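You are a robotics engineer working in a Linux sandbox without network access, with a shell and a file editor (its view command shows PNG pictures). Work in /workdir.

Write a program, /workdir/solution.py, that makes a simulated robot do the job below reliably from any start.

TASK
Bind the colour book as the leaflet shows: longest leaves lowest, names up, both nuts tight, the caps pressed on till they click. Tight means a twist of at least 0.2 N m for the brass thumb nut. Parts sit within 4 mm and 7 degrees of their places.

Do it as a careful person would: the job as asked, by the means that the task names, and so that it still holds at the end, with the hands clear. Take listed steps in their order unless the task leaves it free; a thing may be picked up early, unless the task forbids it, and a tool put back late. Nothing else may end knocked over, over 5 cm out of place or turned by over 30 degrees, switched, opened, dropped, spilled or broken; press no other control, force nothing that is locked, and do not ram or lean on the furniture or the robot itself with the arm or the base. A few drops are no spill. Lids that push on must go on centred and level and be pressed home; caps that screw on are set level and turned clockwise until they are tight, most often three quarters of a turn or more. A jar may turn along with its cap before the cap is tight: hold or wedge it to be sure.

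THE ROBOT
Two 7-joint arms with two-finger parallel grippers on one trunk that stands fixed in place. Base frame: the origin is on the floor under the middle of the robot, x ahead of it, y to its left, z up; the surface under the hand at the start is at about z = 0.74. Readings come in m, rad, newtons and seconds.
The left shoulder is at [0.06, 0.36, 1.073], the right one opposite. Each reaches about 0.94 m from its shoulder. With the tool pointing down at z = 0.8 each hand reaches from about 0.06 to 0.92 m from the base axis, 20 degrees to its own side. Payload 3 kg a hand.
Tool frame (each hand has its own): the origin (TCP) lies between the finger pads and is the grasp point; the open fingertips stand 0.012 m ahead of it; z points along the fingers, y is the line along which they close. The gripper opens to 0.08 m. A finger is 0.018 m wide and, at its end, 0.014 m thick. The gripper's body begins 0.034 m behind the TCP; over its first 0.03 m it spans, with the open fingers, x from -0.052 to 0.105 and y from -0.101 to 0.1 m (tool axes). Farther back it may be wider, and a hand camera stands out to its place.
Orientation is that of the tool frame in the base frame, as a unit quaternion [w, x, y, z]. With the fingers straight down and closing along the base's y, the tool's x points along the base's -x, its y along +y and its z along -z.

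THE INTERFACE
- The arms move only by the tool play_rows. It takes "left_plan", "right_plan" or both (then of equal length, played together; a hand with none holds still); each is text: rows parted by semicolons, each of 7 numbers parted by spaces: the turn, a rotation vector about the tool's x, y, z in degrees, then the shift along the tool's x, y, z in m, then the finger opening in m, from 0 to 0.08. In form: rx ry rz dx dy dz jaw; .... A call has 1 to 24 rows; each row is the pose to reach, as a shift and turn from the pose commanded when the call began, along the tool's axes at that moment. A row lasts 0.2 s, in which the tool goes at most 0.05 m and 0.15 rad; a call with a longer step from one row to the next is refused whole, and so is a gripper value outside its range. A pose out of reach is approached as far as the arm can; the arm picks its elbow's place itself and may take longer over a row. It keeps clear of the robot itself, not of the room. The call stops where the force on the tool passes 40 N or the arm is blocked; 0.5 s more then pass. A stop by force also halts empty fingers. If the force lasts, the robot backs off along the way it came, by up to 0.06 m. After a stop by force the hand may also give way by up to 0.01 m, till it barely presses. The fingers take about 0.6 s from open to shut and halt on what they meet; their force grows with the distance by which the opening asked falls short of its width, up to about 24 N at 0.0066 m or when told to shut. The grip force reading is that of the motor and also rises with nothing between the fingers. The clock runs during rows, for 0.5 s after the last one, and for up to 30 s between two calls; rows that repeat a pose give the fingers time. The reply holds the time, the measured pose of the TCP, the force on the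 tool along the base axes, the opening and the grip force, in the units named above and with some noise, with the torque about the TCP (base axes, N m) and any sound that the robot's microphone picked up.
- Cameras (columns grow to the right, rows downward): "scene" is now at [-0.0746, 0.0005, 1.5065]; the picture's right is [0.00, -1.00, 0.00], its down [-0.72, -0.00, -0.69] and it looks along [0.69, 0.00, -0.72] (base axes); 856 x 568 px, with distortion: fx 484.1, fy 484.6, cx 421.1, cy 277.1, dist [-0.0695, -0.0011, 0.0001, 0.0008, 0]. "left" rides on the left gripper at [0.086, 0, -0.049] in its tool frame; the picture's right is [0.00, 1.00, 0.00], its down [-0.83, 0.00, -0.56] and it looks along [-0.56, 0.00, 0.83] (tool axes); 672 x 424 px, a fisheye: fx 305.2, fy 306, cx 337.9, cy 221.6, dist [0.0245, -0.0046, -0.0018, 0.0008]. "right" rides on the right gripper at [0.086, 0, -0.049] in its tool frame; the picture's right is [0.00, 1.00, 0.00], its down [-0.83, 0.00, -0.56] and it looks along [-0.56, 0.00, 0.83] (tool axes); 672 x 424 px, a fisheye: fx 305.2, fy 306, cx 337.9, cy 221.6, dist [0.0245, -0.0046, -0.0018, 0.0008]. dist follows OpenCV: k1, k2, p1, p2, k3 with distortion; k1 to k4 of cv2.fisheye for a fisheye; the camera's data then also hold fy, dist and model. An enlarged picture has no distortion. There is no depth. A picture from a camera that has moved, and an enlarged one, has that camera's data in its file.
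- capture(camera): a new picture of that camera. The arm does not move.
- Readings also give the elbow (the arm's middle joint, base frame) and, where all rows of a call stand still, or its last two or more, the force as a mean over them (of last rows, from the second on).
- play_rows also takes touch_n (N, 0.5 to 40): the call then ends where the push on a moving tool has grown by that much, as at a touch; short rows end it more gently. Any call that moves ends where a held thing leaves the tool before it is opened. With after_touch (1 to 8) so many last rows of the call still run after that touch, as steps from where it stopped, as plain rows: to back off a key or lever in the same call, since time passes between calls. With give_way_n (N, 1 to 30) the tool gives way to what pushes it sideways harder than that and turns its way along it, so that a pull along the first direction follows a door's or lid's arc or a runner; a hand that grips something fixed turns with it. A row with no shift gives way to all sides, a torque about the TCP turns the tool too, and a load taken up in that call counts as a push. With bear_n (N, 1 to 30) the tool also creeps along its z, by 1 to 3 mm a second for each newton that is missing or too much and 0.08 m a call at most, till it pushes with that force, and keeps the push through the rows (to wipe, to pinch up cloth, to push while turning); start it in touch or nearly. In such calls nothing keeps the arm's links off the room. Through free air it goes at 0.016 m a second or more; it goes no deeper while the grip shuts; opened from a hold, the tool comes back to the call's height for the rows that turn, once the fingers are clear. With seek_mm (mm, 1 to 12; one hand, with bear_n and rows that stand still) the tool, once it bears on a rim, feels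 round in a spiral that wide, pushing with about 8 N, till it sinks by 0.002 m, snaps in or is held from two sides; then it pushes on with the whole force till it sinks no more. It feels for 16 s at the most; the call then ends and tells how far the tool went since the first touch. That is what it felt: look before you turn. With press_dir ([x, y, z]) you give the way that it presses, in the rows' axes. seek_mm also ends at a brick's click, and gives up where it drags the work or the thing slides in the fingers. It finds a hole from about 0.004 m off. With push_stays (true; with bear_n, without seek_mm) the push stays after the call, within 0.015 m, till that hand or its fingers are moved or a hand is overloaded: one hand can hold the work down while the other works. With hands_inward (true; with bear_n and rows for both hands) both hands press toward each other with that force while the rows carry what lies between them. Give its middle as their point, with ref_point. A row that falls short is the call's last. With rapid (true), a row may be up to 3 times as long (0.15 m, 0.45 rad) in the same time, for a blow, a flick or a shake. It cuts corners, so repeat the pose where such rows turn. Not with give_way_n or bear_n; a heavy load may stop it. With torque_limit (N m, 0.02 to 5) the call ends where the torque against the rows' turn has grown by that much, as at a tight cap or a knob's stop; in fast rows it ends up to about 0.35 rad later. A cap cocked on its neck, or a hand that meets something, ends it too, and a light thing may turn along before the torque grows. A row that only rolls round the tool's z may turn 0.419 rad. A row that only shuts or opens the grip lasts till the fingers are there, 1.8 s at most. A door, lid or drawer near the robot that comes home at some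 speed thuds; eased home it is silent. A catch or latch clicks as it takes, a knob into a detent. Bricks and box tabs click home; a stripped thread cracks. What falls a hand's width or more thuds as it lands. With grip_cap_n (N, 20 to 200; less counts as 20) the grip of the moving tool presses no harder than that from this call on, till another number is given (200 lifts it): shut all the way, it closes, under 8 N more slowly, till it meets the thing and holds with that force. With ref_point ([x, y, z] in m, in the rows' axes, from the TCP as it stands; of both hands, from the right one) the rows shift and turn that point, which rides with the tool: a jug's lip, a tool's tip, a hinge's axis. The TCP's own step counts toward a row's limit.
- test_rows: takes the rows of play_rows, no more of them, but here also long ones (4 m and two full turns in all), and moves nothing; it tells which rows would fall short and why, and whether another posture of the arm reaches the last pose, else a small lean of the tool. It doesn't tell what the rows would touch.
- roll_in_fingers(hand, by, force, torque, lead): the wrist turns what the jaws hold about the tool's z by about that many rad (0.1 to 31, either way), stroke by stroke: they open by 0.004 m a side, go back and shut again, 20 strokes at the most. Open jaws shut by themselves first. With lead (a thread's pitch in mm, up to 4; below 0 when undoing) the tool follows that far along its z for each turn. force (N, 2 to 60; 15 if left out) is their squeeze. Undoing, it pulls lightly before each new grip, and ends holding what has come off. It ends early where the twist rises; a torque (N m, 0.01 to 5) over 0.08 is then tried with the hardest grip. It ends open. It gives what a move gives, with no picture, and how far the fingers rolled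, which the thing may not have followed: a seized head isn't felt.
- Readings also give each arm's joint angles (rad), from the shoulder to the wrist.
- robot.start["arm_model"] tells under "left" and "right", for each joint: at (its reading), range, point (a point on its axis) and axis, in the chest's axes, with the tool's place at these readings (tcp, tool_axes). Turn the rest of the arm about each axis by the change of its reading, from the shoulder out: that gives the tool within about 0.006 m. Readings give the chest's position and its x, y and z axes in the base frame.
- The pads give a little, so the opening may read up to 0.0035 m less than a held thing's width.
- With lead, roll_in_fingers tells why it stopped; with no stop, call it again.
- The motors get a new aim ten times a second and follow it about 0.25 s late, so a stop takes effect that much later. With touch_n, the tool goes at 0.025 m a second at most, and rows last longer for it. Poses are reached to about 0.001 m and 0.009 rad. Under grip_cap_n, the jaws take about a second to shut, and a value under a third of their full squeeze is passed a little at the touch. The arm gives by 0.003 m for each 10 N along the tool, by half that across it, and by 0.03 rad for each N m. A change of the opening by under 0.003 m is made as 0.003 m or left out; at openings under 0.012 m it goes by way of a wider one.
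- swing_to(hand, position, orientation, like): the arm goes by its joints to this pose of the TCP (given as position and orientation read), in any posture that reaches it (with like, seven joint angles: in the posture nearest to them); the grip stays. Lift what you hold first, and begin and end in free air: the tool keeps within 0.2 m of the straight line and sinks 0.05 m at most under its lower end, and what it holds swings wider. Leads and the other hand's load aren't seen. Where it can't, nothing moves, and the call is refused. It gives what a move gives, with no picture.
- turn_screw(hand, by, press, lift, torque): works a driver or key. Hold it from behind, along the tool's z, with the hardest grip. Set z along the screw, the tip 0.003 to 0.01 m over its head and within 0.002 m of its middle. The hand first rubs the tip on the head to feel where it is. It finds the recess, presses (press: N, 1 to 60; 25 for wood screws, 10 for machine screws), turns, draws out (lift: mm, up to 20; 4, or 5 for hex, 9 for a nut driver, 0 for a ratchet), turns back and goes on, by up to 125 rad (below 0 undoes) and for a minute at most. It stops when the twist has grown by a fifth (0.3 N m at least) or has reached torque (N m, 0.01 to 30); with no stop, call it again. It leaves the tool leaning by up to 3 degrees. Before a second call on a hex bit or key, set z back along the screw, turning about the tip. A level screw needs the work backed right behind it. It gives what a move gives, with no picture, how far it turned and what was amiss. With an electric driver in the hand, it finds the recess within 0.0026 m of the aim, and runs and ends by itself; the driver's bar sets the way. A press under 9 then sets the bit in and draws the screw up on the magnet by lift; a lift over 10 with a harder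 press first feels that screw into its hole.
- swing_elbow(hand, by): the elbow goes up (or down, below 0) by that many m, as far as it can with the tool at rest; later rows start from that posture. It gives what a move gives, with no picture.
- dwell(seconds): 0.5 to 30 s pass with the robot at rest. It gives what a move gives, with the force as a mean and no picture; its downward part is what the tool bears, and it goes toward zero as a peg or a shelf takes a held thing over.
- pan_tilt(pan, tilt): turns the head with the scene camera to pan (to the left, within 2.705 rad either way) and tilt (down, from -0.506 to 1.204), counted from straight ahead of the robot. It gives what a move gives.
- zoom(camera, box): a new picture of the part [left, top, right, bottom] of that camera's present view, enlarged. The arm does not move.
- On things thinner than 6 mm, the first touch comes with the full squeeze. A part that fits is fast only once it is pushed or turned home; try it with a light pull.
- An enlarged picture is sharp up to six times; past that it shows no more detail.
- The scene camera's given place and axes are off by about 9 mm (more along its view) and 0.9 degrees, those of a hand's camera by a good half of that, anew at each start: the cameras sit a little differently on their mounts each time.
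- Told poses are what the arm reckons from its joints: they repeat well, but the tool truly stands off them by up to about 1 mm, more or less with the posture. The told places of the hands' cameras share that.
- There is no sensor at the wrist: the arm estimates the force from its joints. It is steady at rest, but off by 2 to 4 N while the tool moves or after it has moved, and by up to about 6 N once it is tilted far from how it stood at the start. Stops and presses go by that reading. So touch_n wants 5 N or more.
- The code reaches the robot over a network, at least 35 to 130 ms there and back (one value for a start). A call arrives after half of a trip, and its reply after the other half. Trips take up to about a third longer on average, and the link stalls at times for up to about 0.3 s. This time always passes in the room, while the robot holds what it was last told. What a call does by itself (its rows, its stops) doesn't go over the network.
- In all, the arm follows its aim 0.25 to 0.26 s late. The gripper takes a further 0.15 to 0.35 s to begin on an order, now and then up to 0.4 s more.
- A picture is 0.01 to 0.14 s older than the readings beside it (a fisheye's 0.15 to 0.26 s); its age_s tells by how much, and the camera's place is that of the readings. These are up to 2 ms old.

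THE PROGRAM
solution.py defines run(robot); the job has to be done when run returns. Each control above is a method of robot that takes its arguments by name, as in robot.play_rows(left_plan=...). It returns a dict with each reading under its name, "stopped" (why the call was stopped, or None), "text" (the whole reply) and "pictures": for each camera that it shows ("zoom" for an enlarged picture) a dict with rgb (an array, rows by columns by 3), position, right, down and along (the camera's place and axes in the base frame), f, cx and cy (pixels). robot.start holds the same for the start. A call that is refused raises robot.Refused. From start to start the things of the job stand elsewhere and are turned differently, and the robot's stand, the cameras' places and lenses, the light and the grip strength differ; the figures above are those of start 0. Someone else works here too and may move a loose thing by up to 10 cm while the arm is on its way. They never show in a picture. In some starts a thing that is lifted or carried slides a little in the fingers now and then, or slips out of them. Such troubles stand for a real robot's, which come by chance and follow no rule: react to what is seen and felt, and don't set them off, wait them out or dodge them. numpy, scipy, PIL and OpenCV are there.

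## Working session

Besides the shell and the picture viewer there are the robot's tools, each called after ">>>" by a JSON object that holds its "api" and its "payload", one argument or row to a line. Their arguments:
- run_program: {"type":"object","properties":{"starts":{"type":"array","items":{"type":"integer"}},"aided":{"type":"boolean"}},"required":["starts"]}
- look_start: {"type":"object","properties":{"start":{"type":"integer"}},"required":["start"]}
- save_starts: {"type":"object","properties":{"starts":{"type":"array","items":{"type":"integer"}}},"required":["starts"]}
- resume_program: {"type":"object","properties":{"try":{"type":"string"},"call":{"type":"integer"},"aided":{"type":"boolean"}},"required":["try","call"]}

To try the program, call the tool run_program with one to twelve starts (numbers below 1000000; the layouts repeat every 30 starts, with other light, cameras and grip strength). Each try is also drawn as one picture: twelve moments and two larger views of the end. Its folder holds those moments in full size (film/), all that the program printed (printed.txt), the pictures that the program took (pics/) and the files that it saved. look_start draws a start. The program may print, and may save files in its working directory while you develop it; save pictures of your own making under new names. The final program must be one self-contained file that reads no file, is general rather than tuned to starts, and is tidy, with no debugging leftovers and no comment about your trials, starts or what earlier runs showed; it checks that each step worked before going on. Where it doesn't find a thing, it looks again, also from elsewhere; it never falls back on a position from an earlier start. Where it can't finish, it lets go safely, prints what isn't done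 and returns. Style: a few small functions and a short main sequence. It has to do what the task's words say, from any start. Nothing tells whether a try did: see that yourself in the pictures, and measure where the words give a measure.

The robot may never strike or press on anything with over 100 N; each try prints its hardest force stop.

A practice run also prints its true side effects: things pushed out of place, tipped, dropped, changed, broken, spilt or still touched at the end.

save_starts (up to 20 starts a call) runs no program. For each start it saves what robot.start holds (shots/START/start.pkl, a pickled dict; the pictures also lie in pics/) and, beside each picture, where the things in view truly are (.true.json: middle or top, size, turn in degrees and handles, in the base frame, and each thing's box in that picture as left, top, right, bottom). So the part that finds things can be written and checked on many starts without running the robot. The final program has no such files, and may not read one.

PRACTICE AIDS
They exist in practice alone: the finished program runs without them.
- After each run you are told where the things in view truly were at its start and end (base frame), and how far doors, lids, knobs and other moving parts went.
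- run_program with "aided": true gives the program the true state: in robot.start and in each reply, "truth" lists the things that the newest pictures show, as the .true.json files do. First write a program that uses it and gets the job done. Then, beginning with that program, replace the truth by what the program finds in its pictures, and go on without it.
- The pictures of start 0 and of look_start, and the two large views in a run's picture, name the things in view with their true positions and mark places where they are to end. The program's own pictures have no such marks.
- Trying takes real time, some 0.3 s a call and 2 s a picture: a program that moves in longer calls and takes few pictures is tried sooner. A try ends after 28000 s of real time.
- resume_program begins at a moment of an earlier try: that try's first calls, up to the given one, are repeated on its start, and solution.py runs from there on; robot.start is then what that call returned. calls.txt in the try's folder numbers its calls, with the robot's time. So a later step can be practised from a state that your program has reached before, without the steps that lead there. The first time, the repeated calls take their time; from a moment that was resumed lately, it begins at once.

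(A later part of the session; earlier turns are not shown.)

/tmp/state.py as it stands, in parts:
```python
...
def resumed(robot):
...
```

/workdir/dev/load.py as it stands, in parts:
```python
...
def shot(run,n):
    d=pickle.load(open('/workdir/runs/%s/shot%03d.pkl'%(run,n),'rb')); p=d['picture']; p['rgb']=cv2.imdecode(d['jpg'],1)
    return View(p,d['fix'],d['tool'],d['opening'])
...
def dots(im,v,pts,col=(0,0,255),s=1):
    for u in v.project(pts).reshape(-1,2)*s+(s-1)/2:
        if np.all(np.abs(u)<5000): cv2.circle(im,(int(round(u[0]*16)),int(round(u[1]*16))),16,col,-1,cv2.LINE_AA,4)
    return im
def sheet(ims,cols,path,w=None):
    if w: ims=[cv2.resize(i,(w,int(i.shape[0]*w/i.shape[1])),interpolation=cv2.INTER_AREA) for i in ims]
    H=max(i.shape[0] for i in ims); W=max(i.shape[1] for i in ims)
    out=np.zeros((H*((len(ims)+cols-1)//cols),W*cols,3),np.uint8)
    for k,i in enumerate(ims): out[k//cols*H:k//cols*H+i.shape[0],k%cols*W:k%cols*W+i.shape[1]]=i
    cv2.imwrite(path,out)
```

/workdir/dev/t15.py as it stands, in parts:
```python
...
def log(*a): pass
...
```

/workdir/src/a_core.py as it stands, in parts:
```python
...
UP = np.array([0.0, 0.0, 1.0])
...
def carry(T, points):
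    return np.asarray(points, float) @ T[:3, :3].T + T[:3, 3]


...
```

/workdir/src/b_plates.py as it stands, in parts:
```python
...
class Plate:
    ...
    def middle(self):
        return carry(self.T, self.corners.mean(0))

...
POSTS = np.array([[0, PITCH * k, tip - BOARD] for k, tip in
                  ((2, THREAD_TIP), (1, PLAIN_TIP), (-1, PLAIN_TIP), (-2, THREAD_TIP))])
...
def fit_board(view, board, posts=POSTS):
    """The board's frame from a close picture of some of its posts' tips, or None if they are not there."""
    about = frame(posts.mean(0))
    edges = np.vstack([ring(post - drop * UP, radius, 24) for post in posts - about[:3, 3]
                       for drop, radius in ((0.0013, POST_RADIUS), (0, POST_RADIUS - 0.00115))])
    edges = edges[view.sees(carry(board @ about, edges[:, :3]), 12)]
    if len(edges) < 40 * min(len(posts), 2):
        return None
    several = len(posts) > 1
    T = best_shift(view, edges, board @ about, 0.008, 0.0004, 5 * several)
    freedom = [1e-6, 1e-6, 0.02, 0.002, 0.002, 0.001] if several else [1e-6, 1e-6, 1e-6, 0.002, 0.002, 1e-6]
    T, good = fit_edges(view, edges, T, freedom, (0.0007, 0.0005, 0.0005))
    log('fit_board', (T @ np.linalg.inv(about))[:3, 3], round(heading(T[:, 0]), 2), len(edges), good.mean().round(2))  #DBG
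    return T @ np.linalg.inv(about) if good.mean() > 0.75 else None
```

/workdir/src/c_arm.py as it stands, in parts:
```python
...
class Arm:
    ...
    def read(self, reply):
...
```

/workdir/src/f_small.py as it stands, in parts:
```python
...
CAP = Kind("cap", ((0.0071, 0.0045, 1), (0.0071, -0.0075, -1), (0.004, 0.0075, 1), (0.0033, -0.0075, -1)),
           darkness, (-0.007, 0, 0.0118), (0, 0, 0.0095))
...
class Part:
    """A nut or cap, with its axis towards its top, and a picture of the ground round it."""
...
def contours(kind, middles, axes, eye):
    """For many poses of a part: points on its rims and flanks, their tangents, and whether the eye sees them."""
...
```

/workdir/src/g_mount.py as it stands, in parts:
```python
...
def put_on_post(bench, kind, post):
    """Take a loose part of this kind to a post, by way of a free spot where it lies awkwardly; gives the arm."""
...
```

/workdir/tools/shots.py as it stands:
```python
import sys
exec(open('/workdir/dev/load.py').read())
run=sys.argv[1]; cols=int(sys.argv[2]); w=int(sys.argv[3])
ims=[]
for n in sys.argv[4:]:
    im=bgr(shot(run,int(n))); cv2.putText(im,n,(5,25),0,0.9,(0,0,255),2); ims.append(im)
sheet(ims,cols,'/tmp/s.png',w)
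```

```bash
cd /workdir; cat src/g_mount.py src/h_bench.py; for f in dev/m2.py dev/m9.py dev/m10.py dev/m11.py tools/res.sh tools/build.sh tools/lg.sh tools/brief.sh tools/tq.sh dev/load.py; do echo "=== $f"; cat $f; done
```

```text
# ---------------------------------------------------------------- bringing nuts and caps to their posts

MOUNTING_LEANS = (25, 33, 42)
TURNING_LEANS = (-25, -20, -15, -8, 0, 10, 20, 30, 36, 42, 47)


def book_points(board):
    """Points in the stacked book, its nuts and its board."""
    x, y = np.meshgrid(np.linspace(-0.152, 0.026, 23), np.linspace(-0.075, 0.075, 21))
    leaves = sum(x > LEAF_HEAD - length - 0.004 for length in LENGTHS) * LEAF_THICK
    z = (leaves + 0.028 * (np.abs(x) < 0.016)) * (np.abs(y) < 0.068) * (x < 0.02)
    return carry(board, np.vstack([np.stack([x, y, share * z], -1).reshape(-1, 3) for share in (0.5, 1)]))


def leaflet_points(board):
    y, z = np.meshgrid(np.arange(-0.32, 0.1, 0.02), np.arange(0, 0.2, 0.02))
    return board[:3, 3] + np.stack([LEAFLET + 0.55 * z, y, z + TABLE - BOARD], -1).reshape(-1, 3)


def rest_points(leaves):
    """Points along the two rests on which each leaf lay."""
    return np.vstack([carry(leaf.T, [x, y, -LEAF_THICK]) for leaf in leaves for y in np.linspace(-0.015, 0.015, 5)
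                      for x in (LEAF_HEAD - 0.032, LEAF_HEAD - leaf.length + 0.012)])


def hindrance(arm, pose, jaw, obstacles):
    """By how much a pose is out of reach, too low for the hand's cameras, or too near to things."""
    corners = np.array([(box[i, 0], 0, box[1, 2]) for box in hand_boxes(jaw)[:3] for i in (0, 1)])
    return max(0, arm.stretch(pose) - LONGEST_STRETCH, MAT + 0.003 - carry(pose.matrix, corners)[:, 2].min(),
               0.005 - clearance(pose, jaw, obstacles))


def ground_heights(part, points):
    """How high the ground is under points near a part: the tray's where the picture shows wood, else the table's."""
    colours = part.ground.colours(points[None] * [1, 1, 0] + MAT * UP)[0]
    wood = colours[:, 0] - colours[:, 2] > 0.35
    return np.maximum(np.where(wood, MAT, TABLE), part.middle[2] - part.kind.depth(part.axis) - 0.001)


def holds_on(arm, part):
    """Poses that take a part by its wall or its ends with the finger tips just over the ground."""
    kind, bearing = part.kind, arm.bearing(part.middle)
    soles = np.array([(x, side * (kind.radius + y), 0.013) for x in (-0.01, 0, 0.01)
                      for side in (-1, 1) for y in (0.004, 0.012, 0.02)])
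    ways = [(kind.turn_point, lean) for lean in TURNING_LEANS]
    ways += [(kind.mount_point, lean) for lean in MOUNTING_LEANS if part.is_upright]
    for (point, lean), turn in itertools.product(ways, range(0, 360, 15)):
        yaw = wrap(heading(part.axis) + turn, bearing + 140 * arm.outward)
        if -15 < (yaw - bearing) * arm.outward < 275:
            pose = pose_putting(point, part.middle, yaw, lean)
            tips = carry(pose.matrix, soles)
            yield pose.shifted(max(0, (ground_heights(part, tips) - tips[:, 2]).max() + 0.001) * UP), point


def righting_lean(held):
    """The lean at which a held part stands most nearly upright, and the tilt that it has then."""
    return min(((lean, tilt_of(Pose(np.zeros(3), 0, lean).matrix[:3, :3] @ held.axis)) for lean in TURNING_LEANS),
               key=lambda item: item[1])


def mounting_yaw(arm, point, post, lean):
    """The least yaw at which the arm gets a point of its tool over a post, or None."""
    tip = carry(arm.board, post) + 0.007 * UP
    for yaw in np.linspace(heading(arm.board[:, 0]), arm.bearing(tip), 4):
        if arm.stretch(pose_putting(point, tip, yaw, lean)) < LONGEST_STRETCH:
            return yaw
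    return None


@dataclass
class Hold:
    """A way to take a part, and the yaw at which it then goes on its post; None if it has to be set down first."""
    cost: float
    arm: Arm
    part: Part
    pose: Pose
    yaw: float


def choose_hold(bench, kind, post, failed):
    """The best way to take one of the loose parts of a kind: straight to its post, or else to stand it up."""
    holds = []
    for arm, part in itertools.product(bench.arms, (part for part in bench.loose if part.kind is kind)):
        obstacles = bench.obstacles(but=part)
        for pose, point in holds_on(arm, part):
            held = part.moved(np.linalg.inv(pose.matrix))
            yaw = mounting_yaw(arm, point, post, pose.lean) if point == kind.mount_point else None
            skew = np.degrees(np.arcsin(abs(held.axis[1])))
            cost = 30 * (yaw is None) + righting_lean(held)[1] * (yaw is None) + 4 * min(skew, 90 - skew)
            cost += 20000 * hindrance(arm, pose, 2 * kind.radius + 0.014, obstacles)
            cost += 2000 * np.linalg.norm(held.middle - point) + 40000 * max(held.middle[2] - 0.0125, 0)
            cost += 0.05 * abs(pose.lean) + 0.02 * abs(pose.yaw - arm.bearing(part.middle) - 30 * arm.outward)
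            cost += 50 * sum(arm is hold.arm and abs(pose.yaw - hold.pose.yaw) < 20 and
                             np.linalg.norm(part.middle - hold.part.middle) < 0.005 for hold in failed)
            holds.append(Hold(cost, arm, part, pose, yaw))
    if not holds:
        raise Trouble(f"no loose {kind.name} is to be seen")
    hold = min(holds, key=lambda hold: hold.cost)  #DBG
    log('hold', hold.arm.side, kind.name, hold.part.middle, round(hold.cost, 1), hold.pose.angles.round(), hold.yaw, carry(np.linalg.inv(hold.pose.matrix), hold.part.middle))  #DBG
    return min(holds, key=lambda hold: hold.cost)


def pick_part(hold):
    """Look once more, then take the part; gives it in the tool's frame."""
    arm, part, gape = hold.arm, hold.part, 2 * hold.part.kind.radius + 0.014
    arm.take_turn()
    arm.travel(hold.pose.shifted(0.03 * UP), jaw=gape)
    sight = (part.middle - arm.eye) * [1, 1, 0]
    seen = seen_near(arm.look(around(part.middle, 0.026)), part, UP)
    if seen is None or np.linalg.norm(seen.middle - part.middle) > 0.005:
        raise Trouble(f"a {part.kind.name} is no longer where it was")
    pose = hold.pose.shifted(seen.middle - part.middle)
    arm.reach(pose.shifted(0.018 * UP), within=0.002)
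    if not arm.go(pose, speed=0.25, touch_n=8) or not arm.grip(0.012, 2 * part.kind.radius + 0.004):
        arm.fingers(gape)
        raise Trouble(f"a {part.kind.name} is not to be gripped")
    held = Part(part.kind, seen.middle, UP if part.is_upright else part.axis).moved(np.linalg.inv(arm.T))
    held.middle[1] = 0
    arm.reach(arm.asked.shifted(0.03 * UP))
    return held


def set_down(bench, arm, held):
    """Stand a held part on a free spot of the tray, as upright as the wrist allows; gives the spot."""
    spot, lean, obstacles = bench.free_spot(), righting_lean(held)[0], bench.obstacles()
    poses = []
    for turn in (90, 270, 60, 120, 240, 30, 150, 210):
        pose = pose_putting(held.middle, spot, arm.bearing(spot) + turn * arm.outward, lean)
        lowest = min(held.moved(pose.matrix).hull[:, 2].min(), carry(pose.matrix, pad_corner(lean))[2])
        poses.append(pose.shifted((MAT + 0.001 - lowest) * UP))
    pose = min(poses, key=lambda pose: hindrance(arm, pose, arm.width + 0.012, obstacles))
    log('set down', spot, pose.angles, hindrance(arm, pose, arm.width + 0.012, obstacles))  #DBG
    arm.travel(pose.shifted(0.012 * UP), within=0.002)
    arm.go(pose, speed=0.08, touch_n=7)
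    arm.fingers(arm.width + 0.012)
    arm.reach(arm.asked.shifted(0.03 * UP))
    return spot


def posts_beside(post, kind):
    """The posts that are bare when a part of this kind goes on one of them."""
    return POSTS[POSTS[:, 1] * post[1] > 0] if kind is NUT else post[None]


def slip_over(arm, held, post, yaw):
    """Measure a held part and its post in one picture, and let it go on the post's tip; tells whether it did."""
    kind, lean = held.kind, arm.asked.lean

    def over(back, height):
        place = carry(arm.board, post + [-back, 0, height + kind.depth(UP)])
        return pose_putting(held.middle, place, yaw, lean)

    arm.travel(over(0.026, 0.012))
    guess, posts = held.moved(arm.T), posts_beside(post, kind)
    view = arm.look(np.vstack([around(guess.middle, 0.02), *(around(tip, 0.012) for tip in carry(arm.board, posts))]))
    seen, board = seen_near(view, guess, least=0.25), fit_board(view, arm.board, posts)
    log('   in hand', seen and (seen.middle - guess.middle) * 1e3)  #DBG
    if seen is None or board is None or not seen.is_upright or np.linalg.norm(seen.middle - guess.middle) > 0.002:
        return False
    arm.note_board(board)
    held = seen.moved(np.linalg.inv(arm.T))
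    arm.reach(over(0, 0.005), within=0.0012)
    arm.go(over(0, -0.0035), speed=0.04, touch_n=7)
    log('   sunk', (over(0, 0).position - arm.pose.position) * 1e3); arm.look(around(arm.pose.position, 0.03))  #DBG
    if arm.pose.position[2] > over(0, -0.0015).position[2]:
        arm.reach(over(0, 0.012))
        return False
    arm.fingers(arm.width + 0.008)
    arm.reach(arm.asked.shifted(0.02 * UP))
    return True


def height_on_post(arm, kind, post, guess):
    """Seen from a hand just over a post: how high the part on it stands over the bar, or None if none is there."""
    tip = carry(arm.board, post)
    part = Part(kind, tip * [1, 1, 0] + (BAR_SEAT + guess + kind.depth(UP)) * UP, UP)
    seen = seen_near(arm.look(around(part.middle, 0.03)), part, (tip - arm.eye) * [1, 1, 0])
    log('   on post', seen and (seen.middle - part.middle + guess * UP) * 1e3)  #DBG
    if seen is None or not seen.is_upright or np.linalg.norm((seen.middle - tip)[:2]) > 0.003:
        return None
    return seen.middle[2] - kind.depth(UP) - BAR_SEAT


def put_on_post(bench, kind, post):
    """Take a loose part of this kind to a post, by way of a free spot where it lies awkwardly; gives the arm."""
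    failed = []
    for _ in range(10):
        if not any(part.kind is kind for part in bench.loose):
            bench.loose = find_parts(bench, bench.wanted)
        hold = choose_hold(bench, kind, post, failed)
        arm = hold.arm
        bench.loose.remove(hold.part)
        held = pick_part(hold)
        if hold.yaw is not None and slip_over(arm, held, post, hold.yaw):
            if height_on_post(arm, kind, post, 0.006) is not None:
                bench.wanted.remove(kind)
                return arm
            bench.loose = []
        else:
            part = examine(arm, kind, set_down(bench, arm, held) + 0.008 * UP)
            bench.loose = bench.loose + [part] if part else []
    raise Trouble(f"no {kind.name} goes on its post")


# ---------------------------------------------------------------- tightening and pressing home

NUT_GAPE = 0.035
HOLDING = 18.0


def touch_book(arm, post):
    """Set shut fingers on the corner of the stack that is farthest from a post, leaning away from it."""
    spot = carry(arm.board, [LEAF_HEAD - LENGTHS[0] + 0.001, (1.5 * PITCH + 0.02) * arm.outward, LEAF_THICK])
    pose = pose_putting(pad_corner(-15), spot, heading(spot - carry(arm.board, post)), -15)
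    arm.take_turn()
    arm.travel(pose.shifted(0.012 * UP), jaw=0.0)
    if arm.go(pose.shifted(-0.007 * UP), speed=0.1, touch_n=6):
        raise Trouble("the book is not under the holding hand")


def bear_down(arm, slack):
    """Press the book to the tray with no push sideways, which would drag its leaves."""
    inward = unit((arm.shoulder - arm.pose.position) * [1, 1, 0])
    for _ in range(4):
        missing = HOLDING * UP - arm.force
        if np.linalg.norm(missing) < slack:
            return
        arm.go(arm.asked.shifted((0.4 * missing[2] * inward - missing) / 2200), speed=0.1)
    if arm.force[2] < HOLDING / 2:
        raise Trouble("the book is not under the holding hand")


def stroke_for(arm, post):
    """The poses through which the hand can turn a nut clockwise: in reach, and with the fingers off the next post."""
    strokes = []
    for lean in (0, -10, -20, -30, -40, -48):
        poses = []
        for turn in range(42, 139, 8):
            pose = pose_putting([0, 0, 0.005], carry(arm.board, post), heading(arm.board[:, 0]) + turn * arm.outward, lean)
            pose = pose.shifted((BAR_SEAT + 0.003 - carry(pose.matrix, pad_corner(lean))[2]) * UP)
            poses += [pose] if arm.stretch(pose) < LONGEST_STRETCH else []
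        strokes.append(sorted(poses, key=lambda pose: -pose.yaw))
    return max(strokes, key=len)


def turn_nut(arm, stroke, widths):
    """Swing back, grip the nut and turn it bit by bit; tells whether it is so tight that the pads ride up its lobes."""
    back = [pose for pose in stroke[::-1] if pose.yaw > arm.asked.yaw]
    arm.play([(pose, NUT_GAPE) for pose in [arm.asked] + back])
    arm.recheck(0.4)
    arm.play([(stroke[0], NUT_GAPE), (stroke[0], 0.0)])
    for k in range(1, len(stroke), 2):
        arm.play([(pose, 0.0) for pose in stroke[k:k + 2]])
        widths.append(arm.width)
        log('X', k * 8 + 8, arm.width, arm.moment[2], ((arm.pose.position - arm.asked.position) * 1e3).round(1), arm.partner.force)  #DBG
        if arm.stopped or arm.width < 2 * NUT.radius - 0.004:
            raise Trouble("a nut does not turn as it should")
        if arm.width > min(widths) + 0.0005:
            return True
    return False


def tighten(arm, post):
    """Screw a nut down stroke by stroke, while the other hand holds the book, till it turns no further."""
    arm.take_turn()
    locate_board(arm, POSTS[1:3])
    touch_book(arm.partner, post)
    bear_down(arm.partner, 2.5)
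    stroke = stroke_for(arm, post)
    middle = stroke[len(stroke) // 2]
    arm.travel(middle.shifted(0.025 * UP), jaw=NUT_GAPE, within=0.0015)
    stroke = [pose for pose in stroke if arm.can_reach(middle, pose)]
    log('stroke', stroke[0].angles, stroke[-1].angles, len(stroke))  #DBG
    spare = 0 if len(stroke) == 13 else max(len(stroke) - 7, 0)
    stroke = stroke[spare // 2:][:len(stroke) - spare]
    height_on_post(arm, NUT, post, 0.004)
    if not arm.go(middle, speed=0.2, touch_n=8):
        raise Trouble("the fingers do not get round a nut")
    widths = []
    for _ in range(60):
        bear_down(arm.partner, 7)
        if turn_nut(arm, stroke, widths):
            break
        pull = (arm.pose.position - arm.asked.position) * [1, 1, 0]
        stroke = [pose.shifted(0.5 * (pull - np.clip(pull, -0.001, 0.001))) for pose in stroke]
    arm.fingers(NUT_GAPE)
    arm.reach(arm.asked.shifted(0.025 * UP))
    height_on_post(arm, NUT, post, 0.002)
    arm.partner.recheck(1.0)
    arm.partner.go(arm.partner.asked.shifted(0.04 * UP))
    arm.take_turn()


class Bench:
    """The two arms and what is known of the loose things on the table."""

    def __init__(self, robot):
        self.left, self.right = self.arms = Arm(robot, "left"), Arm(robot, "right")
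        self.left.partner, self.right.partner = self.right, self.left
        self.leaves, self.loose, self.wanted = [], [], [NUT, NUT, CAP, CAP]

    def obstacles(self, but=None):
        return np.vstack([book_points(self.left.board), leaflet_points(self.left.board), rest_points(self.leaves),
                          *(part.hull for part in self.loose if part is not but)])

    def free_spot(self):
        """Between the rests of a long leaf, where both arms reach best."""
        spots = [carry(leaf.T, [0.004 - leaf.length / 2, 0, 0]) * [1, 1, 0] + MAT * UP
                 for leaf in self.leaves if leaf.length >= LENGTHS[2]]
        spots = [spot for spot in spots if all(np.linalg.norm(spot - part.middle) > 0.05 for part in self.loose)]
        return min(spots, key=lambda spot: np.linalg.norm(spot - self.left.shoulder) / 2
                   + np.linalg.norm(spot - self.right.shoulder))
=== dev/m2.py


def run(robot):
    left, right = Arm(robot, 'left'), Arm(robot, 'right')
    left.partner, right.partner = right, left
    pairs = take_stock((left, right))
    arm = right
    for level, pair in enumerate(pairs):
        jobs = [(left if leaf.middle[1] > left.board[1, 3] else right, leaf, side) for leaf, side in zip(pair, (1, -1))]
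        for arm, leaf, side in sorted(jobs, key=lambda job: job[0] is not arm):
            log('LEAF', level, side, arm.side)
            lay_plate(arm, leaf, frame([0, side * 1.5 * PITCH, (level + 1) * LEAF_THICK]))
    pickle.dump(dict(lf=left.fix, rf=right.fix, lb=left.board, rb=right.board), open('state.pkl', 'wb'))
    arm = left if left.board[1, 3] > 0 else right
    arm.take_turn()
    log('BAR')
    bar = [p for p in survey(arm, [(arm.board[0, 3] - 0.19, arm.board[1, 3])]) if p.is_bar][0]
    lay_plate(arm, bar, frame([0, 0, BAR_SEAT - BOARD]))
    arm.park()
=== dev/m9.py


def run(robot):
    bench = resumed(robot)
    log(len(bench.leaves))
    for post in POSTS[[3, 0]]:
        log('NUT', post)
        put_on_post(bench, NUT, post)
    log('CAP')
    put_on_post(bench, CAP, POSTS[2])
=== dev/m10.py


def run(robot):
    bench = resumed(robot)
    for arm, post in ((bench.left, POSTS[0]), (bench.right, POSTS[3])):
        log('TIGHTEN', arm.side)
        tighten(arm, post)
=== dev/m11.py


def run(robot):
    bench = resumed(robot)
    arm = bench.left
    arm.pose.yaw = 110; arm.pose = arm.pose_of(arm.T)
    arm.board = frame([0.7813, -0.0808, 0.7612], -0.07)
    post = POSTS[0]
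    log('partner', arm.partner.force)
    arm.fingers(NUT_GAPE)
    arm.recheck(1.0)
    over = 0
    stroke = stroke_for(arm, post)
    for n in range(14):
        back = [pose for pose in stroke[::2][::-1] if pose.yaw > arm.asked.yaw]
        arm.play([(arm.asked, NUT_GAPE)] + [(pose, NUT_GAPE) for pose in stroke[::-2]])
        arm.recheck(0.4)
        arm.play([(stroke[0], NUT_GAPE), (stroke[0], 0.0)])
        pulls = [arm.pose.position - stroke[0].position]
        log('X start w', arm.width, 'lag %.2f' % (arm.pose.yaw - stroke[0].yaw), 'm', arm.moment[2], pulls[0] * 1e3)
        for k in range(2, len(stroke), 2):
            arm.play([(stroke[k - 1], 0.0), (stroke[k], 0.0)])
            lag, m = arm.pose.yaw - stroke[k].yaw, [arm.moment[2]]
            if False:
                for _ in range(2):
                    arm.read(robot.dwell(seconds=0.5)); m.append(arm.moment[2])
            pulls.append(arm.pose.position - stroke[k].position)
            log('X', k * 4, 'w', arm.width, 'lag %.2f %.2f' % (lag, arm.pose.yaw - stroke[k].yaw), 'm', np.array(m), 'pull', (pulls[-1] * 1e3).round(1), arm.force, arm.partner.force)
            over = over + 1 if lag > 0.65 else over
            if over >= 5: break
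        arm.board = frame(0.6 * np.mean(pulls, 0) * [1, 1, 0]) @ arm.board; stroke = [p.shifted(0.6 * np.mean(pulls, 0) * [1, 1, 0]) for p in stroke]
        log('X board', arm.board[:3, 3])
        if over >= 5: break
    arm.fingers(NUT_GAPE)
    arm.reach(arm.asked.shifted(0.025 * UP))
    height_on_post(arm, NUT, post, 0.002)
=== tools/res.sh
#!/bin/bash
# res.sh run main.py : dev build whose run() starts from a resumed moment; calibration is taken from that run's log
cd /workdir
python3 - "$1" > /tmp/state.py <<'P'
import sys,re,numpy as np
L=open(f'/workdir/runs/{sys.argv[1]}/log.txt',errors='replace').read()
c=re.findall(r'calib \d+ \[(.*?)\] \[(.*?)\]',L)
fx=[list(np.radians(np.array(a.split(),float)))+list(np.array(b.split(),float)[:3]/1e3) for a,b in c]
b=re.findall(r'fit_board \[(.*?)\] (\S+)',L)[-1]
print('\n\nFIX =',[[float(v) for v in f] for f in fx]); print('BOARD0 =',[float(v) for v in b[0].split()],',',b[1])
lv={}
for l,p,h in re.findall(r'\n   (\d+) \[(.*?)\] (\S+) \S+',L):
    p=[float(v) for v in p.split()]
    if int(l)!=132: lv.setdefault((int(l),round(p[1]*50)),(int(l)/1000,p,float(h)))
print('LEAVES =',list(lv.values()))
print('''
class Resumed:
    def __init__(self, robot):
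        self.r = robot
        self.start = dict(robot.capture(camera='left'))
        self.start['pictures'] = {**self.start['pictures'], **robot.capture(camera='right')['pictures']}
        self.start = {**robot.dwell(seconds=0.5), 'pictures': self.start['pictures']}
    def __getattr__(self, k): return getattr(self.r, k)

def resumed(robot):
    robot = Resumed(robot)
    bench = Bench(robot); left, right = bench.arms
    bench.leaves = [Plate(l, frame(p, h)) for l, p, h in LEAVES]
    for arm, fix in zip((left, right), FIX):
        arm.fix, arm.board, arm.jaw = np.array(fix), frame(*BOARD0), round(arm.width, 3)
    return bench
''')
P
cat src/*.py /tmp/state.py $2 > solution.py; python3 -m py_compile solution.py
=== tools/build.sh
#!/bin/bash
# build.sh [extra main]  -> dev build ; build.sh final -> stripped
cd /workdir
if [ "$1" = final ]; then cat src/*.py | grep -v '#DBG' > solution.py; else cat src/*.py $1 > solution.py; fi
python3 -m py_compile solution.py
=== tools/lg.sh
#!/bin/bash
# lg.sh run pattern nlines : compact log
sed -E 's/ j \[[^]]*\]//; s/ +/ /g; s/\[ /[/g; s/ \]/]/g' /workdir/runs/$1/log.txt | grep -a -A${3:-30} -m1 -E "$2" | cut -c1-${4:-200}
=== tools/brief.sh
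#!/bin/bash
grep -a -E "${2:-fit_board|in hand|LEAF|BAR|seated|^board|stopped|^grip}" /workdir/runs/$1/log.txt | sed -n '/LEAF\|BAR/,$p' | sed -E 's/([0-9]\.[0-9])[0-9]{3}([] ])/\1\2/g' | tr -s ' ' | tr '\n' '|' | sed 's/LEAF/\nLEAF/g; s/BAR/\nBAR/'; echo
=== tools/tq.sh
#!/bin/bash
# tq.sh RUN : compact view of the tightening
L=/workdir/runs/$1/log.txt
grep -a -E 'TIGHTEN|^stroke|on post|SHORT|^X|fit_board' $L | sed -n '/TIGHTEN/,$p' | python3 -c "
import sys,re,numpy as np
rows=[]
def flush():
    global rows
    if rows:
        a=np.array(rows); st=np.where(a[:,0]==a[0,0])[0]
        print(' n',len(a),'strokes',len(st),'widths',(a[:6,1]*1e3).round(1),(a[-4:,1]*1e3).round(1),'m mean %.2f sd %.2f last'%(a[:-3,2].mean(),a[:-3,2].std()),a[-4:,2])
        print(' pull first',a[:6,3:5].mean(0).round(1),'mid',a[len(a)//2:len(a)//2+6,3:5].mean(0).round(1),'last',a[-1,3:5],'hold',a[0,6:],a[len(a)//2,6:],a[-1,6:])
    rows=[]
for l in sys.stdin:
    if l.startswith('X'): rows.append([float(v) for v in re.sub('[][X]',' ',l).split()]); continue
    flush(); print(re.sub(' +',' ',l.strip())[:170])
flush()"
=== dev/load.py
import glob,os,json,sys
_src=''.join(open(f).read() for f in sorted(glob.glob('/workdir/src/*.py')))
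_src=_src.replace("LOG = open('log.txt', 'a')","LOG = sys.stdout")
exec(compile(_src,'sol','exec'))
def pic(path):
    d=json.load(open(path.replace('.png','.json'))); d['rgb']=cv2.imread(path)[:,:,::-1].copy(); return d
import pickle
def shot(run,n):
    d=pickle.load(open('/workdir/runs/%s/shot%03d.pkl'%(run,n),'rb')); p=d['picture']; p['rgb']=cv2.imdecode(d['jpg'],1)
    return View(p,d['fix'],d['tool'],d['opening'])
def bgr(v): return v.picture['rgb'][:,:,::-1].copy()
def dots(im,v,pts,col=(0,0,255),s=1):
    for u in v.project(pts).reshape(-1,2)*s+(s-1)/2:
        if np.all(np.abs(u)<5000): cv2.circle(im,(int(round(u[0]*16)),int(round(u[1]*16))),16,col,-1,cv2.LINE_AA,4)
    return im
def sheet(ims,cols,path,w=None):
    if w: ims=[cv2.resize(i,(w,int(i.shape[0]*w/i.shape[1])),interpolation=cv2.INTER_AREA) for i in ims]
    H=max(i.shape[0] for i in ims); W=max(i.shape[1] for i in ims)
    out=np.zeros((H*((len(ims)+cols-1)//cols),W*cols,3),np.uint8)
    for k,i in enumerate(ims): out[k//cols*H:k//cols*H+i.shape[0],k%cols*W:k%cols*W+i.shape[1]]=i
    cv2.imwrite(path,out)
```

```bash
cd /workdir; sed -i 's/T = best_shift(view, edges, board @ about, 0.008, 0.0004, 5 \* several)/T = best_shift(view, edges, board @ about, 0.008, 0.0003, 5 * several)/' src/b_plates.py
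cat > dev/m12.py <<'E'


def run(robot):
    bench = resumed(robot)
    bench.wanted = [CAP, CAP]
    for post in POSTS[[2, 1]]:
        log('CAP')
        arm = put_on_post(bench, CAP, post)
E
tools/res.sh 018_start4 dev/m12.py; tail -5 runs/039_start4/calls.txt | cut -c1-200; ls runs | tail -5; cat runs/039_start4/printed.txt | head
```

```text
936 1411.0 s play_rows
937 1411.1 s zoom
938 1412.9 s play_rows
939 1414.1 s play_rows
940 1418.1 s play_rows
035_start4
036_start4
037_start4
038_start4
039_start4
```

>>> {"api": "resume_program", "payload": {
  "try": "039_start4",
  "call": 940
}}

```text
start 4: the program ran to its end; ended at 1639 s after 125 calls; force stops 0; side effects: none; picture: runs/040_start4/film.png
truly, at the start (base frame, m): clay shade leaf middle [0.796, 0.272, 0.759], turned -90.0 degrees; sage shade leaf middle [0.653, 0.272, 0.759], turned -90.0 degrees; pine shade leaf middle [0.781, 0.198, 0.759], turned -90.0 degrees; mist shade leaf middle [0.638, 0.198, 0.759], turned -90.0 degrees; peach shade leaf middle [0.819, 0.124, 0.759], turned -90.0 degrees; brick shade leaf middle [0.675, 0.124, 0.759], turned -90.0 degrees; moss shade leaf middle [0.804, 0.05, 0.759], turned -90.0 degrees; amber shade leaf middle [0.661, 0.05, 0.759], turned -90.0 degrees; willow shade leaf middle [0.819, -0.21, 0.759], turned -90.0 degrees; ivy shade leaf middle [0.675, -0.21, 0.759], turned -90.0 degrees; rust shade leaf middle [0.781, -0.284, 0.759], turned -90.0 degrees; shell shade leaf middle [0.638, -0.284, 0.759], turned -90.0 degrees; fern shade leaf middle [0.796, -0.358, 0.759], turned -90.0 degrees; apricot shade leaf middle [0.653, -0.358, 0.759], turned -90.0 degrees; clamp bar middle [0.588, -0.08, 0.76], turned -90.0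 degrees; brass thumb nut middle [0.78, -0.435, 0.756], turned 30.0 degrees
truly, at the end (base frame, m): clay shade leaf middle [0.733, -0.116, 0.773], turned -90.0 degrees; sage shade leaf middle [0.749, -0.045, 0.783], turned -90.0 degrees; pine shade leaf middle [0.718, -0.045, 0.763], turned -90.0 degrees; mist shade leaf middle [0.763, -0.045, 0.793], turned -89.0 degrees; peach shade leaf middle [0.755, -0.116, 0.788], turned -90.0 degrees; brick shade leaf middle [0.725, -0.116, 0.768], turned -91.0 degrees; moss shade leaf middle [0.741, -0.046, 0.778], turned -89.0 degrees; amber shade leaf middle [0.74, -0.116, 0.778], turned -90.0 degrees; willow shade leaf middle [0.756, -0.045, 0.788], turned -89.0 degrees; ivy shade leaf middle [0.726, -0.045, 0.768], turned -90.0 degrees; rust shade leaf middle [0.718, -0.116, 0.763], turned -90.0 degrees; shell shade leaf middle [0.762, -0.117, 0.793], turned -90.0 degrees; fern shade leaf middle [0.733, -0.045, 0.773], turned -90.0 degrees; apricot shade leaf middle [0.748, -0.117, 0.783], turned -90.0 degrees; clamp bar middle [0.782, -0.08, 0.799], turned -90.0 degrees; brass thumb nut middle [0.782, -0.128, 0.81], turned 104.0 degrees
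```

```bash
cd /workdir; tools/lg.sh 040_start4 CAP 200 170 | grep -a -v -E '^ [lr] [0-9]+ err' | head -80; cat runs/040_start4/printed.txt
```

```text
CAP
 shot 1
 shot 2
 shot 3
 shot 4
likely nut 0.95(0.969,-0.451) 0.62(1.020,-0.531) 0.48(0.503,-0.523) 0.48(0.994,-0.572) 0.46(0.993,-0.710) 0.39(1.003,-0.407) 0.36(1.014,-0.182)
likely cap 1.81(0.813,-0.488) 1.74(0.548,-0.485) 1.17(0.982,-0.437) 0.75(0.986,-0.483) 0.45(0.991,-0.710) 0.43(0.504,-0.268) 0.36(1.023,-0.528)
 shot 5
 shot 6
 shot 7
fit_part cap [0.8173 -0.4891 0.7485] tilt 1 to -125 score 0.64
 shot 8
 shot 9
 shot 10
fit_part cap [0.5464 -0.487 0.7485] tilt 2 to -74 score 0.63
hold right cap [0.5464 -0.487 0.7485] 2.7 [-74. 42. 0.] 0.32 [-0.007 0. 0.0118]
 shot 11
fit_part cap [0.546 -0.4874 0.7485] tilt 2 to -65 score 0.71
 shot 12
fit_part cap [0.7558 -0.1023 0.8348] tilt 4 to -126 score 0.46
contrast 0.98
fit_board [0.7811 -0.0799 0.7617] 0.32 48 1.0
 in hand [0.822 1.0391 -0.2011]
 sunk [-0.4292 -0.5538 3.4453]
 shot 13
 shot 14
fit_part cap [0.7812 -0.1035 0.8156] tilt 5 to 9 score 0.65
 on post [-0.0185 0.3575 5.622]
CAP
hold right cap [0.8173 -0.4891 0.7485] 3.9 [-95. 25. 0.] 0.3200000002099293 [-0.007 0. 0.0118]
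 shot 15
fit_part cap [0.817 -0.4895 0.7485] tilt 3 to 93 score 0.75
 shot 16
fit_part cap [0.7544 -0.0572 0.8356] tilt 14 to 61 score 0.42
contrast 0.96
fit_board [0.7816 -0.0798 0.7617] 0.32 48 1.0
 in hand [-0.5027 -1.0561 0.3204]
 sunk [-0.1776 0.618 0.3018]
 shot 17
set down [0.6652 -0.2088 0.7485] [-75.9755 20. 0.] 0
 shot 18
 shot 19
 shot 20
fit_part cap [0.6645 -0.2073 0.7572] tilt 3 to -123 score 0.71
hold right cap [0.6645 -0.2073 0.7572] 6.8 [-138. 25. 0.] 0.32000000024334563 [-0.007 0. 0.0118]
 shot 21
fit_part cap [0.6637 -0.2071 0.7572] tilt 3 to 13 score 0.79
 shot 22
fit_part cap [0.754 -0.0551 0.8364] tilt 5 to -19 score 0.45
contrast 0.95
fit_board [0.7814 -0.0797 0.7617] 0.32 48 1.0
 in hand [-1.461 0.8616 0.7883]
 sunk [-0.3768 -0.7783 0.3145]
 shot 23
set down [0.6652 -0.2088 0.7485] [-75.9755 20. 0.] 0
 shot 24
 shot 25
 shot 26
fit_part cap [0.6644 -0.2061 0.7577] tilt 3 to -89 score 0.64
hold right cap [0.6644 -0.2061 0.7577] 2.7 [-89. 25. 0.] 0.3200000002732961 [-0.007 0. 0.0118]
 shot 27
fit_part cap [0.6643 -0.207 0.7577] tilt 4 to 132 score 0.77
 shot 28
fit_part cap [0.7548 -0.055 0.8354] tilt 5 to -23 score 0.45
contrast 0.96
fit_board [0.7817 -0.0797 0.7617] 0.32 48 1.0
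 in hand [-0.2473 0.8604 0.1134]
 sunk [-0.1094 -0.3047 2.696]
 shot 29
 shot 30
fit_part cap [0.7816 -0.056 0.8164] tilt 1 to -155 score 0.74
 on post [0.005 -0.3087 6.3658]
```

View /workdir/runs/040_start4/film.png

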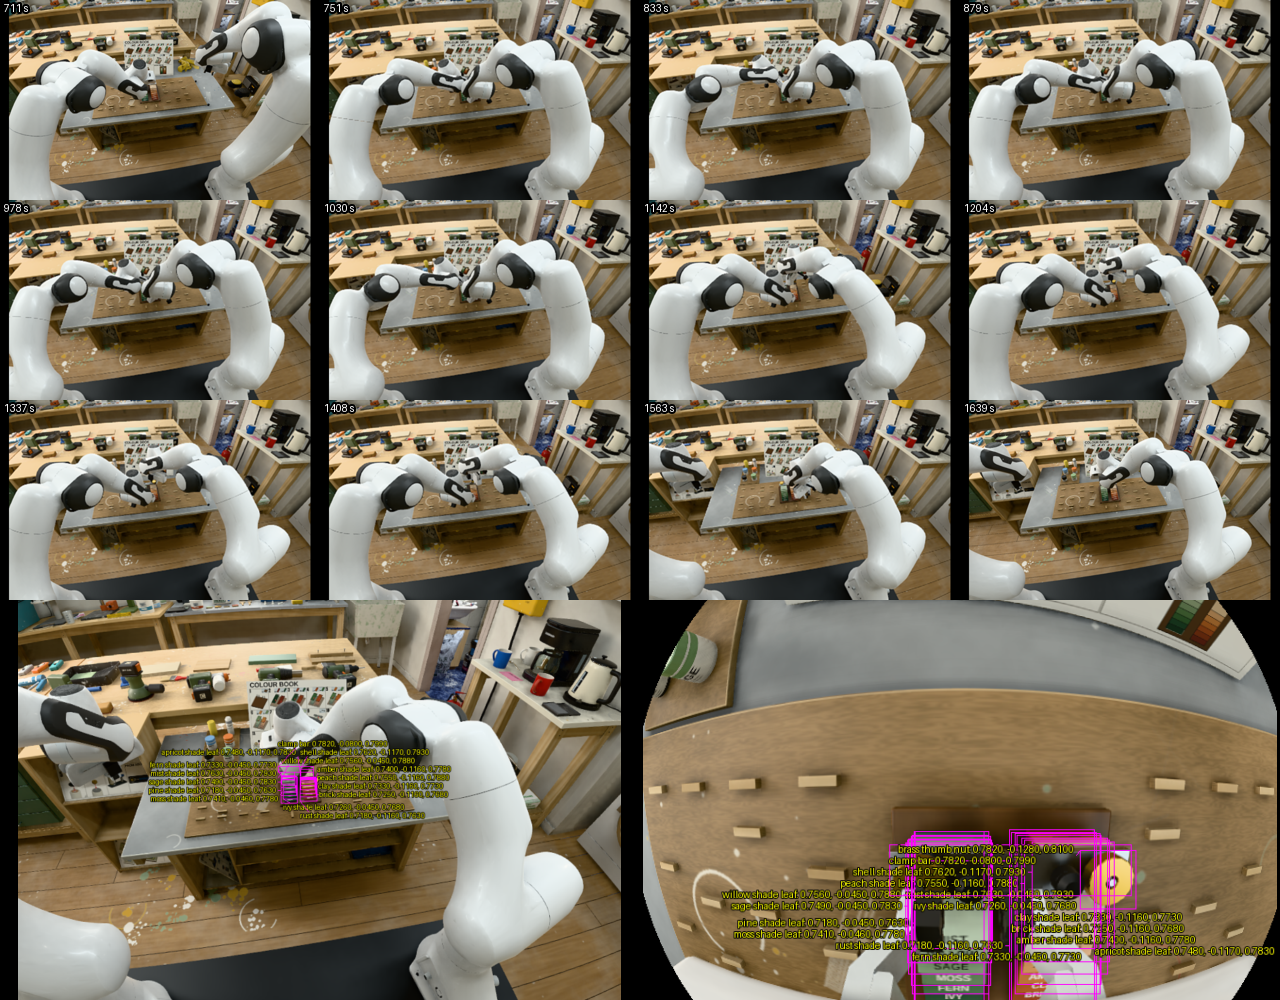

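```bash
cd /workdir; python3 tools/shots.py 040_start4 4 360 12 13 14 16 17 22 23 28 29 30 15 21; tools/lg.sh 040_start4 'shot 16' 16 230;  tools/lg.sh 040_start4 'shot 22' 12 230; tools/lg.sh 040_start4 'shot 28' 14 230;  tools/lg.sh 040_start4 'shot 12' 12 230
```

```text
 shot 16
fit_part cap [0.7544 -0.0572 0.8356] tilt 14 to 61 score 0.42
contrast 0.96
fit_board [0.7816 -0.0798 0.7617] 0.32 48 1.0
 in hand [-0.5027 -1.0561 0.3204]
 r 4 err [-0.3 -0.2 -0.6] -0.0 0.0 at [0.7826 -0.055 0.8409] 0 25 -0.3 f [-0.7 -0.3 1.1] w 0.013 1520.9 
 r 8 err [0.2 -0.6 3.2] -0.1 0.1 at [0.7831 -0.0554 0.8362] 0 25 0.1 f [-0.4 1. 2.4] w 0.013 1523.2 {'touch_n': 7} stopped in row 8 (right hand): the force on the tool changed by as muc 
 sunk [-0.1776 0.618 0.3018]
 shot 17
 r 4 err [0.3 -0.1 -0.2] -0.1 0.1 at [0.7832 -0.0549 0.8483] 0 25 0.1 f [-0.7 -0.3 1.1] w 0.013 1524.8 
set down [0.6652 -0.2088 0.7485] [-75.9755 20. 0.] 0
 r 4 err [-0.1 0.6 0.1] 0.0 0.0 at [0.7831 -0.0543 0.8701] 0 25 0.1 f [-0.2 0.3 0.] w 0.013 1526.2 
 r 14 err [0.1 0.3 0.1] 0.1 0.0 at [0.6658 -0.2105 0.8701] -76 20 -0.0 f [-0.2 -0.3 1.5] w 0.013 1529.6 
 r 5 err [-0.3 -0.2 0.4] 0.1 0.0 at [0.6654 -0.211 0.7829] -76 20 -0.0 f [0.1 0.4 1.9] w 0.013 1531.2 
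 r 7 err [-0. 0.4 0.8] 0.1 0.0 at [0.6657 -0.2104 0.7713] -76 20 -0.0 f [-0.3 1.4 1.8] w 0.013 1533.2 {'touch_n': 7} 
 r 2 err [-0. 0.4 0.7] 0.1 0.0 at [0.6657 -0.2104 0.7712] -76 20 -0.0 f [-0.5 1.2 0.9] w 0.0251 1534.8 
 r 4 err [-0.4 -0.3 -0.2] 0.1 0.0 at [0.6653 -0.2111 0.8003] -76 20 -0.0 f [-0.2 0.2 0.8] w 0.0251 1536.2 
 shot 22
fit_part cap [0.754 -0.0551 0.8364] tilt 5 to -19 score 0.45
contrast 0.95
fit_board [0.7814 -0.0797 0.7617] 0.32 48 1.0
 in hand [-1.461 0.8616 0.7883]
 r 4 err [0.2 -0.4 -0.3] -0.1 -0.0 at [0.7843 -0.057 0.8416] 0 25 -0.0 f [-1.3 0.2 0.5] w 0.0132 1577.2 
 r 8 err [0.4 0.8 3.2] -0.1 -0.0 at [0.7845 -0.0558 0.8366] 0 25 -0.0 f [-2.3 -1.1 3.5] w 0.0132 1579.4 {'touch_n': 7} 
 sunk [-0.3768 -0.7783 0.3145]
 shot 23
 r 4 err [0.2 0.4 -0.1] 0.2 -0.0 at [0.7843 -0.0562 0.8488] 1 25 -0.1 f [-0.7 0.6 0.8] w 0.0132 1580.9 
set down [0.6652 -0.2088 0.7485] [-75.9755 20. 0.] 0
 r 4 err [-0.1 -0.6 0.5] 0.0 0.0 at [0.7842 -0.0568 0.8705] 1 25 -0.1 f [-0.2 0.7 0.9] w 0.0132 1582.3 
 r 14 err [0.3 0.1 -0.4] 0.0 -0.2 at [0.6661 -0.2112 0.8696] -76 20 -0.2 f [0.4 0.8 0.4] w 0.0132 1585.7 
 shot 28
fit_part cap [0.7548 -0.055 0.8354] tilt 5 to -23 score 0.45
contrast 0.96
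fit_board [0.7817 -0.0797 0.7617] 0.32 48 1.0
 in hand [-0.2473 0.8604 0.1134]
 r 4 err [0.1 0.5 -0.8] -0.1 -0.2 at [0.7837 -0.056 0.8417] 0 25 -0.0 f [-0.7 0.2 1.2] w 0.0132 1633.5 
 r 8 err [0.1 0.3 0.8] -0.1 -0.2 at [0.7837 -0.0562 0.8348] 0 25 -0.0 f [-1.1 0.5 1.7] w 0.0132 1635.7 {'touch_n': 7} 
 sunk [-0.1094 -0.3047 2.696]
 shot 29
 r 2 err [0.2 0.5 -0.3] -0.1 -0.2 at [0.7838 -0.056 0.8337] 0 25 -0.0 f [-0.2 0.5 1.8] w 0.0213 1637.0 
 r 4 err [0. 0.2 0.1] -0.1 -0.2 at [0.7836 -0.0563 0.8541] 0 25 -0.0 f [1. 0.7 0.2] w 0.0213 1638.4 
 shot 30
fit_part cap [0.7816 -0.056 0.8164] tilt 1 to -155 score 0.74
 on post [0.005 -0.3087 6.3658]
 shot 12
fit_part cap [0.7558 -0.1023 0.8348] tilt 4 to -126 score 0.46
contrast 0.98
fit_board [0.7811 -0.0799 0.7617] 0.32 48 1.0
 in hand [0.822 1.0391 -0.2011]
 r 4 err [0.2 0.2 -0.4] 0.1 -0.0 at [0.7768 -0.1048 0.8438] 0 42 -0.2 f [-0.1 -0.5 0.1] w 0.0127 1494.7 
 r 8 err [0.4 0.6 0.1] 0.1 0.2 at [0.777 -0.1044 0.8358] 0 42 -0.3 f [2.3 0.3 1.8] w 0.0127 1496.9 {'touch_n': 7} 
 sunk [-0.4292 -0.5538 3.4453]
 shot 13
 r 2 err [0.3 0.6 0.1] 0.1 0.1 at [0.7769 -0.1044 0.8358] 0 42 -0.3 f [-0.7 -0.4 1.1] w 0.0205 1498.2 
 r 4 err [-0.5 0.4 -0.3] -0.0 0.2 at [0.7761 -0.1046 0.8554] 0 42 -0.2 f [-0.5 0.6 0.6] w 0.0205 1499.6 
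 shot 14
fit_part cap [0.7812 -0.1035 0.8156] tilt 5 to 9 score 0.65
```

View /tmp/s.png

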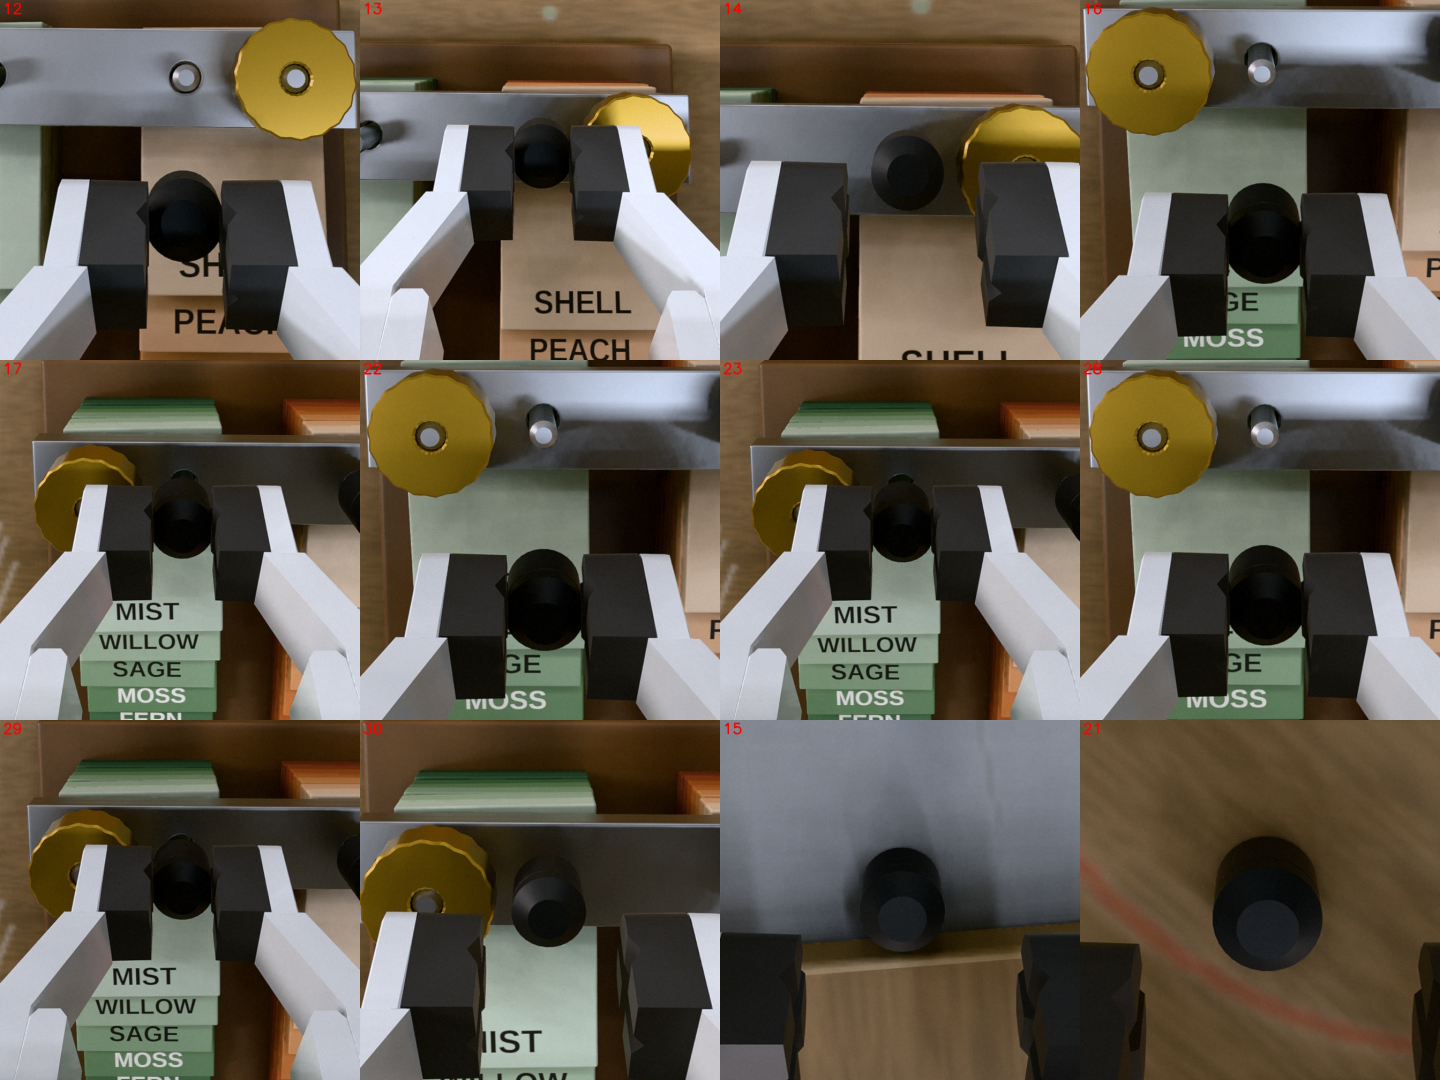

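```bash
cd /workdir; cat > dev/t16.py <<'E'
exec(open('/workdir/dev/load.py').read())
ims=[]
for n,pt in ((12,CAP.mount_point),(16,CAP.mount_point),(22,CAP.mount_point),(28,CAP.mount_point)):
    v=shot('040_start4',n)
    rgb=v.picture['rgb']; im=(255*(rgb[:,:,::-1]/255.)**0.5).astype(np.uint8).copy()
    print(im.shape, v.opening)
    part=Part(CAP,carry(v.tool,pt),UP)
    pts,t,seen=contours(CAP,part.middle[None],part.axis[None],v.T[:3,3])
    dots(im,v,pts[0][seen[0]])
    w=v.opening/2
    pads=np.array([(x,s*w,0.012) for x in np.linspace(-.009,.009,10) for s in(-1,1)])
    dots(im,v,carry(v.tool,pads),(0,255,0))
    ims.append(im)
sheet(ims,2,'/tmp/s.png',700)
E
python3 dev/t16.py
```

```text
(672, 672, 3) 0.0127
(672, 672, 3) 0.013
(672, 672, 3) 0.0132
(672, 672, 3) 0.0132
```

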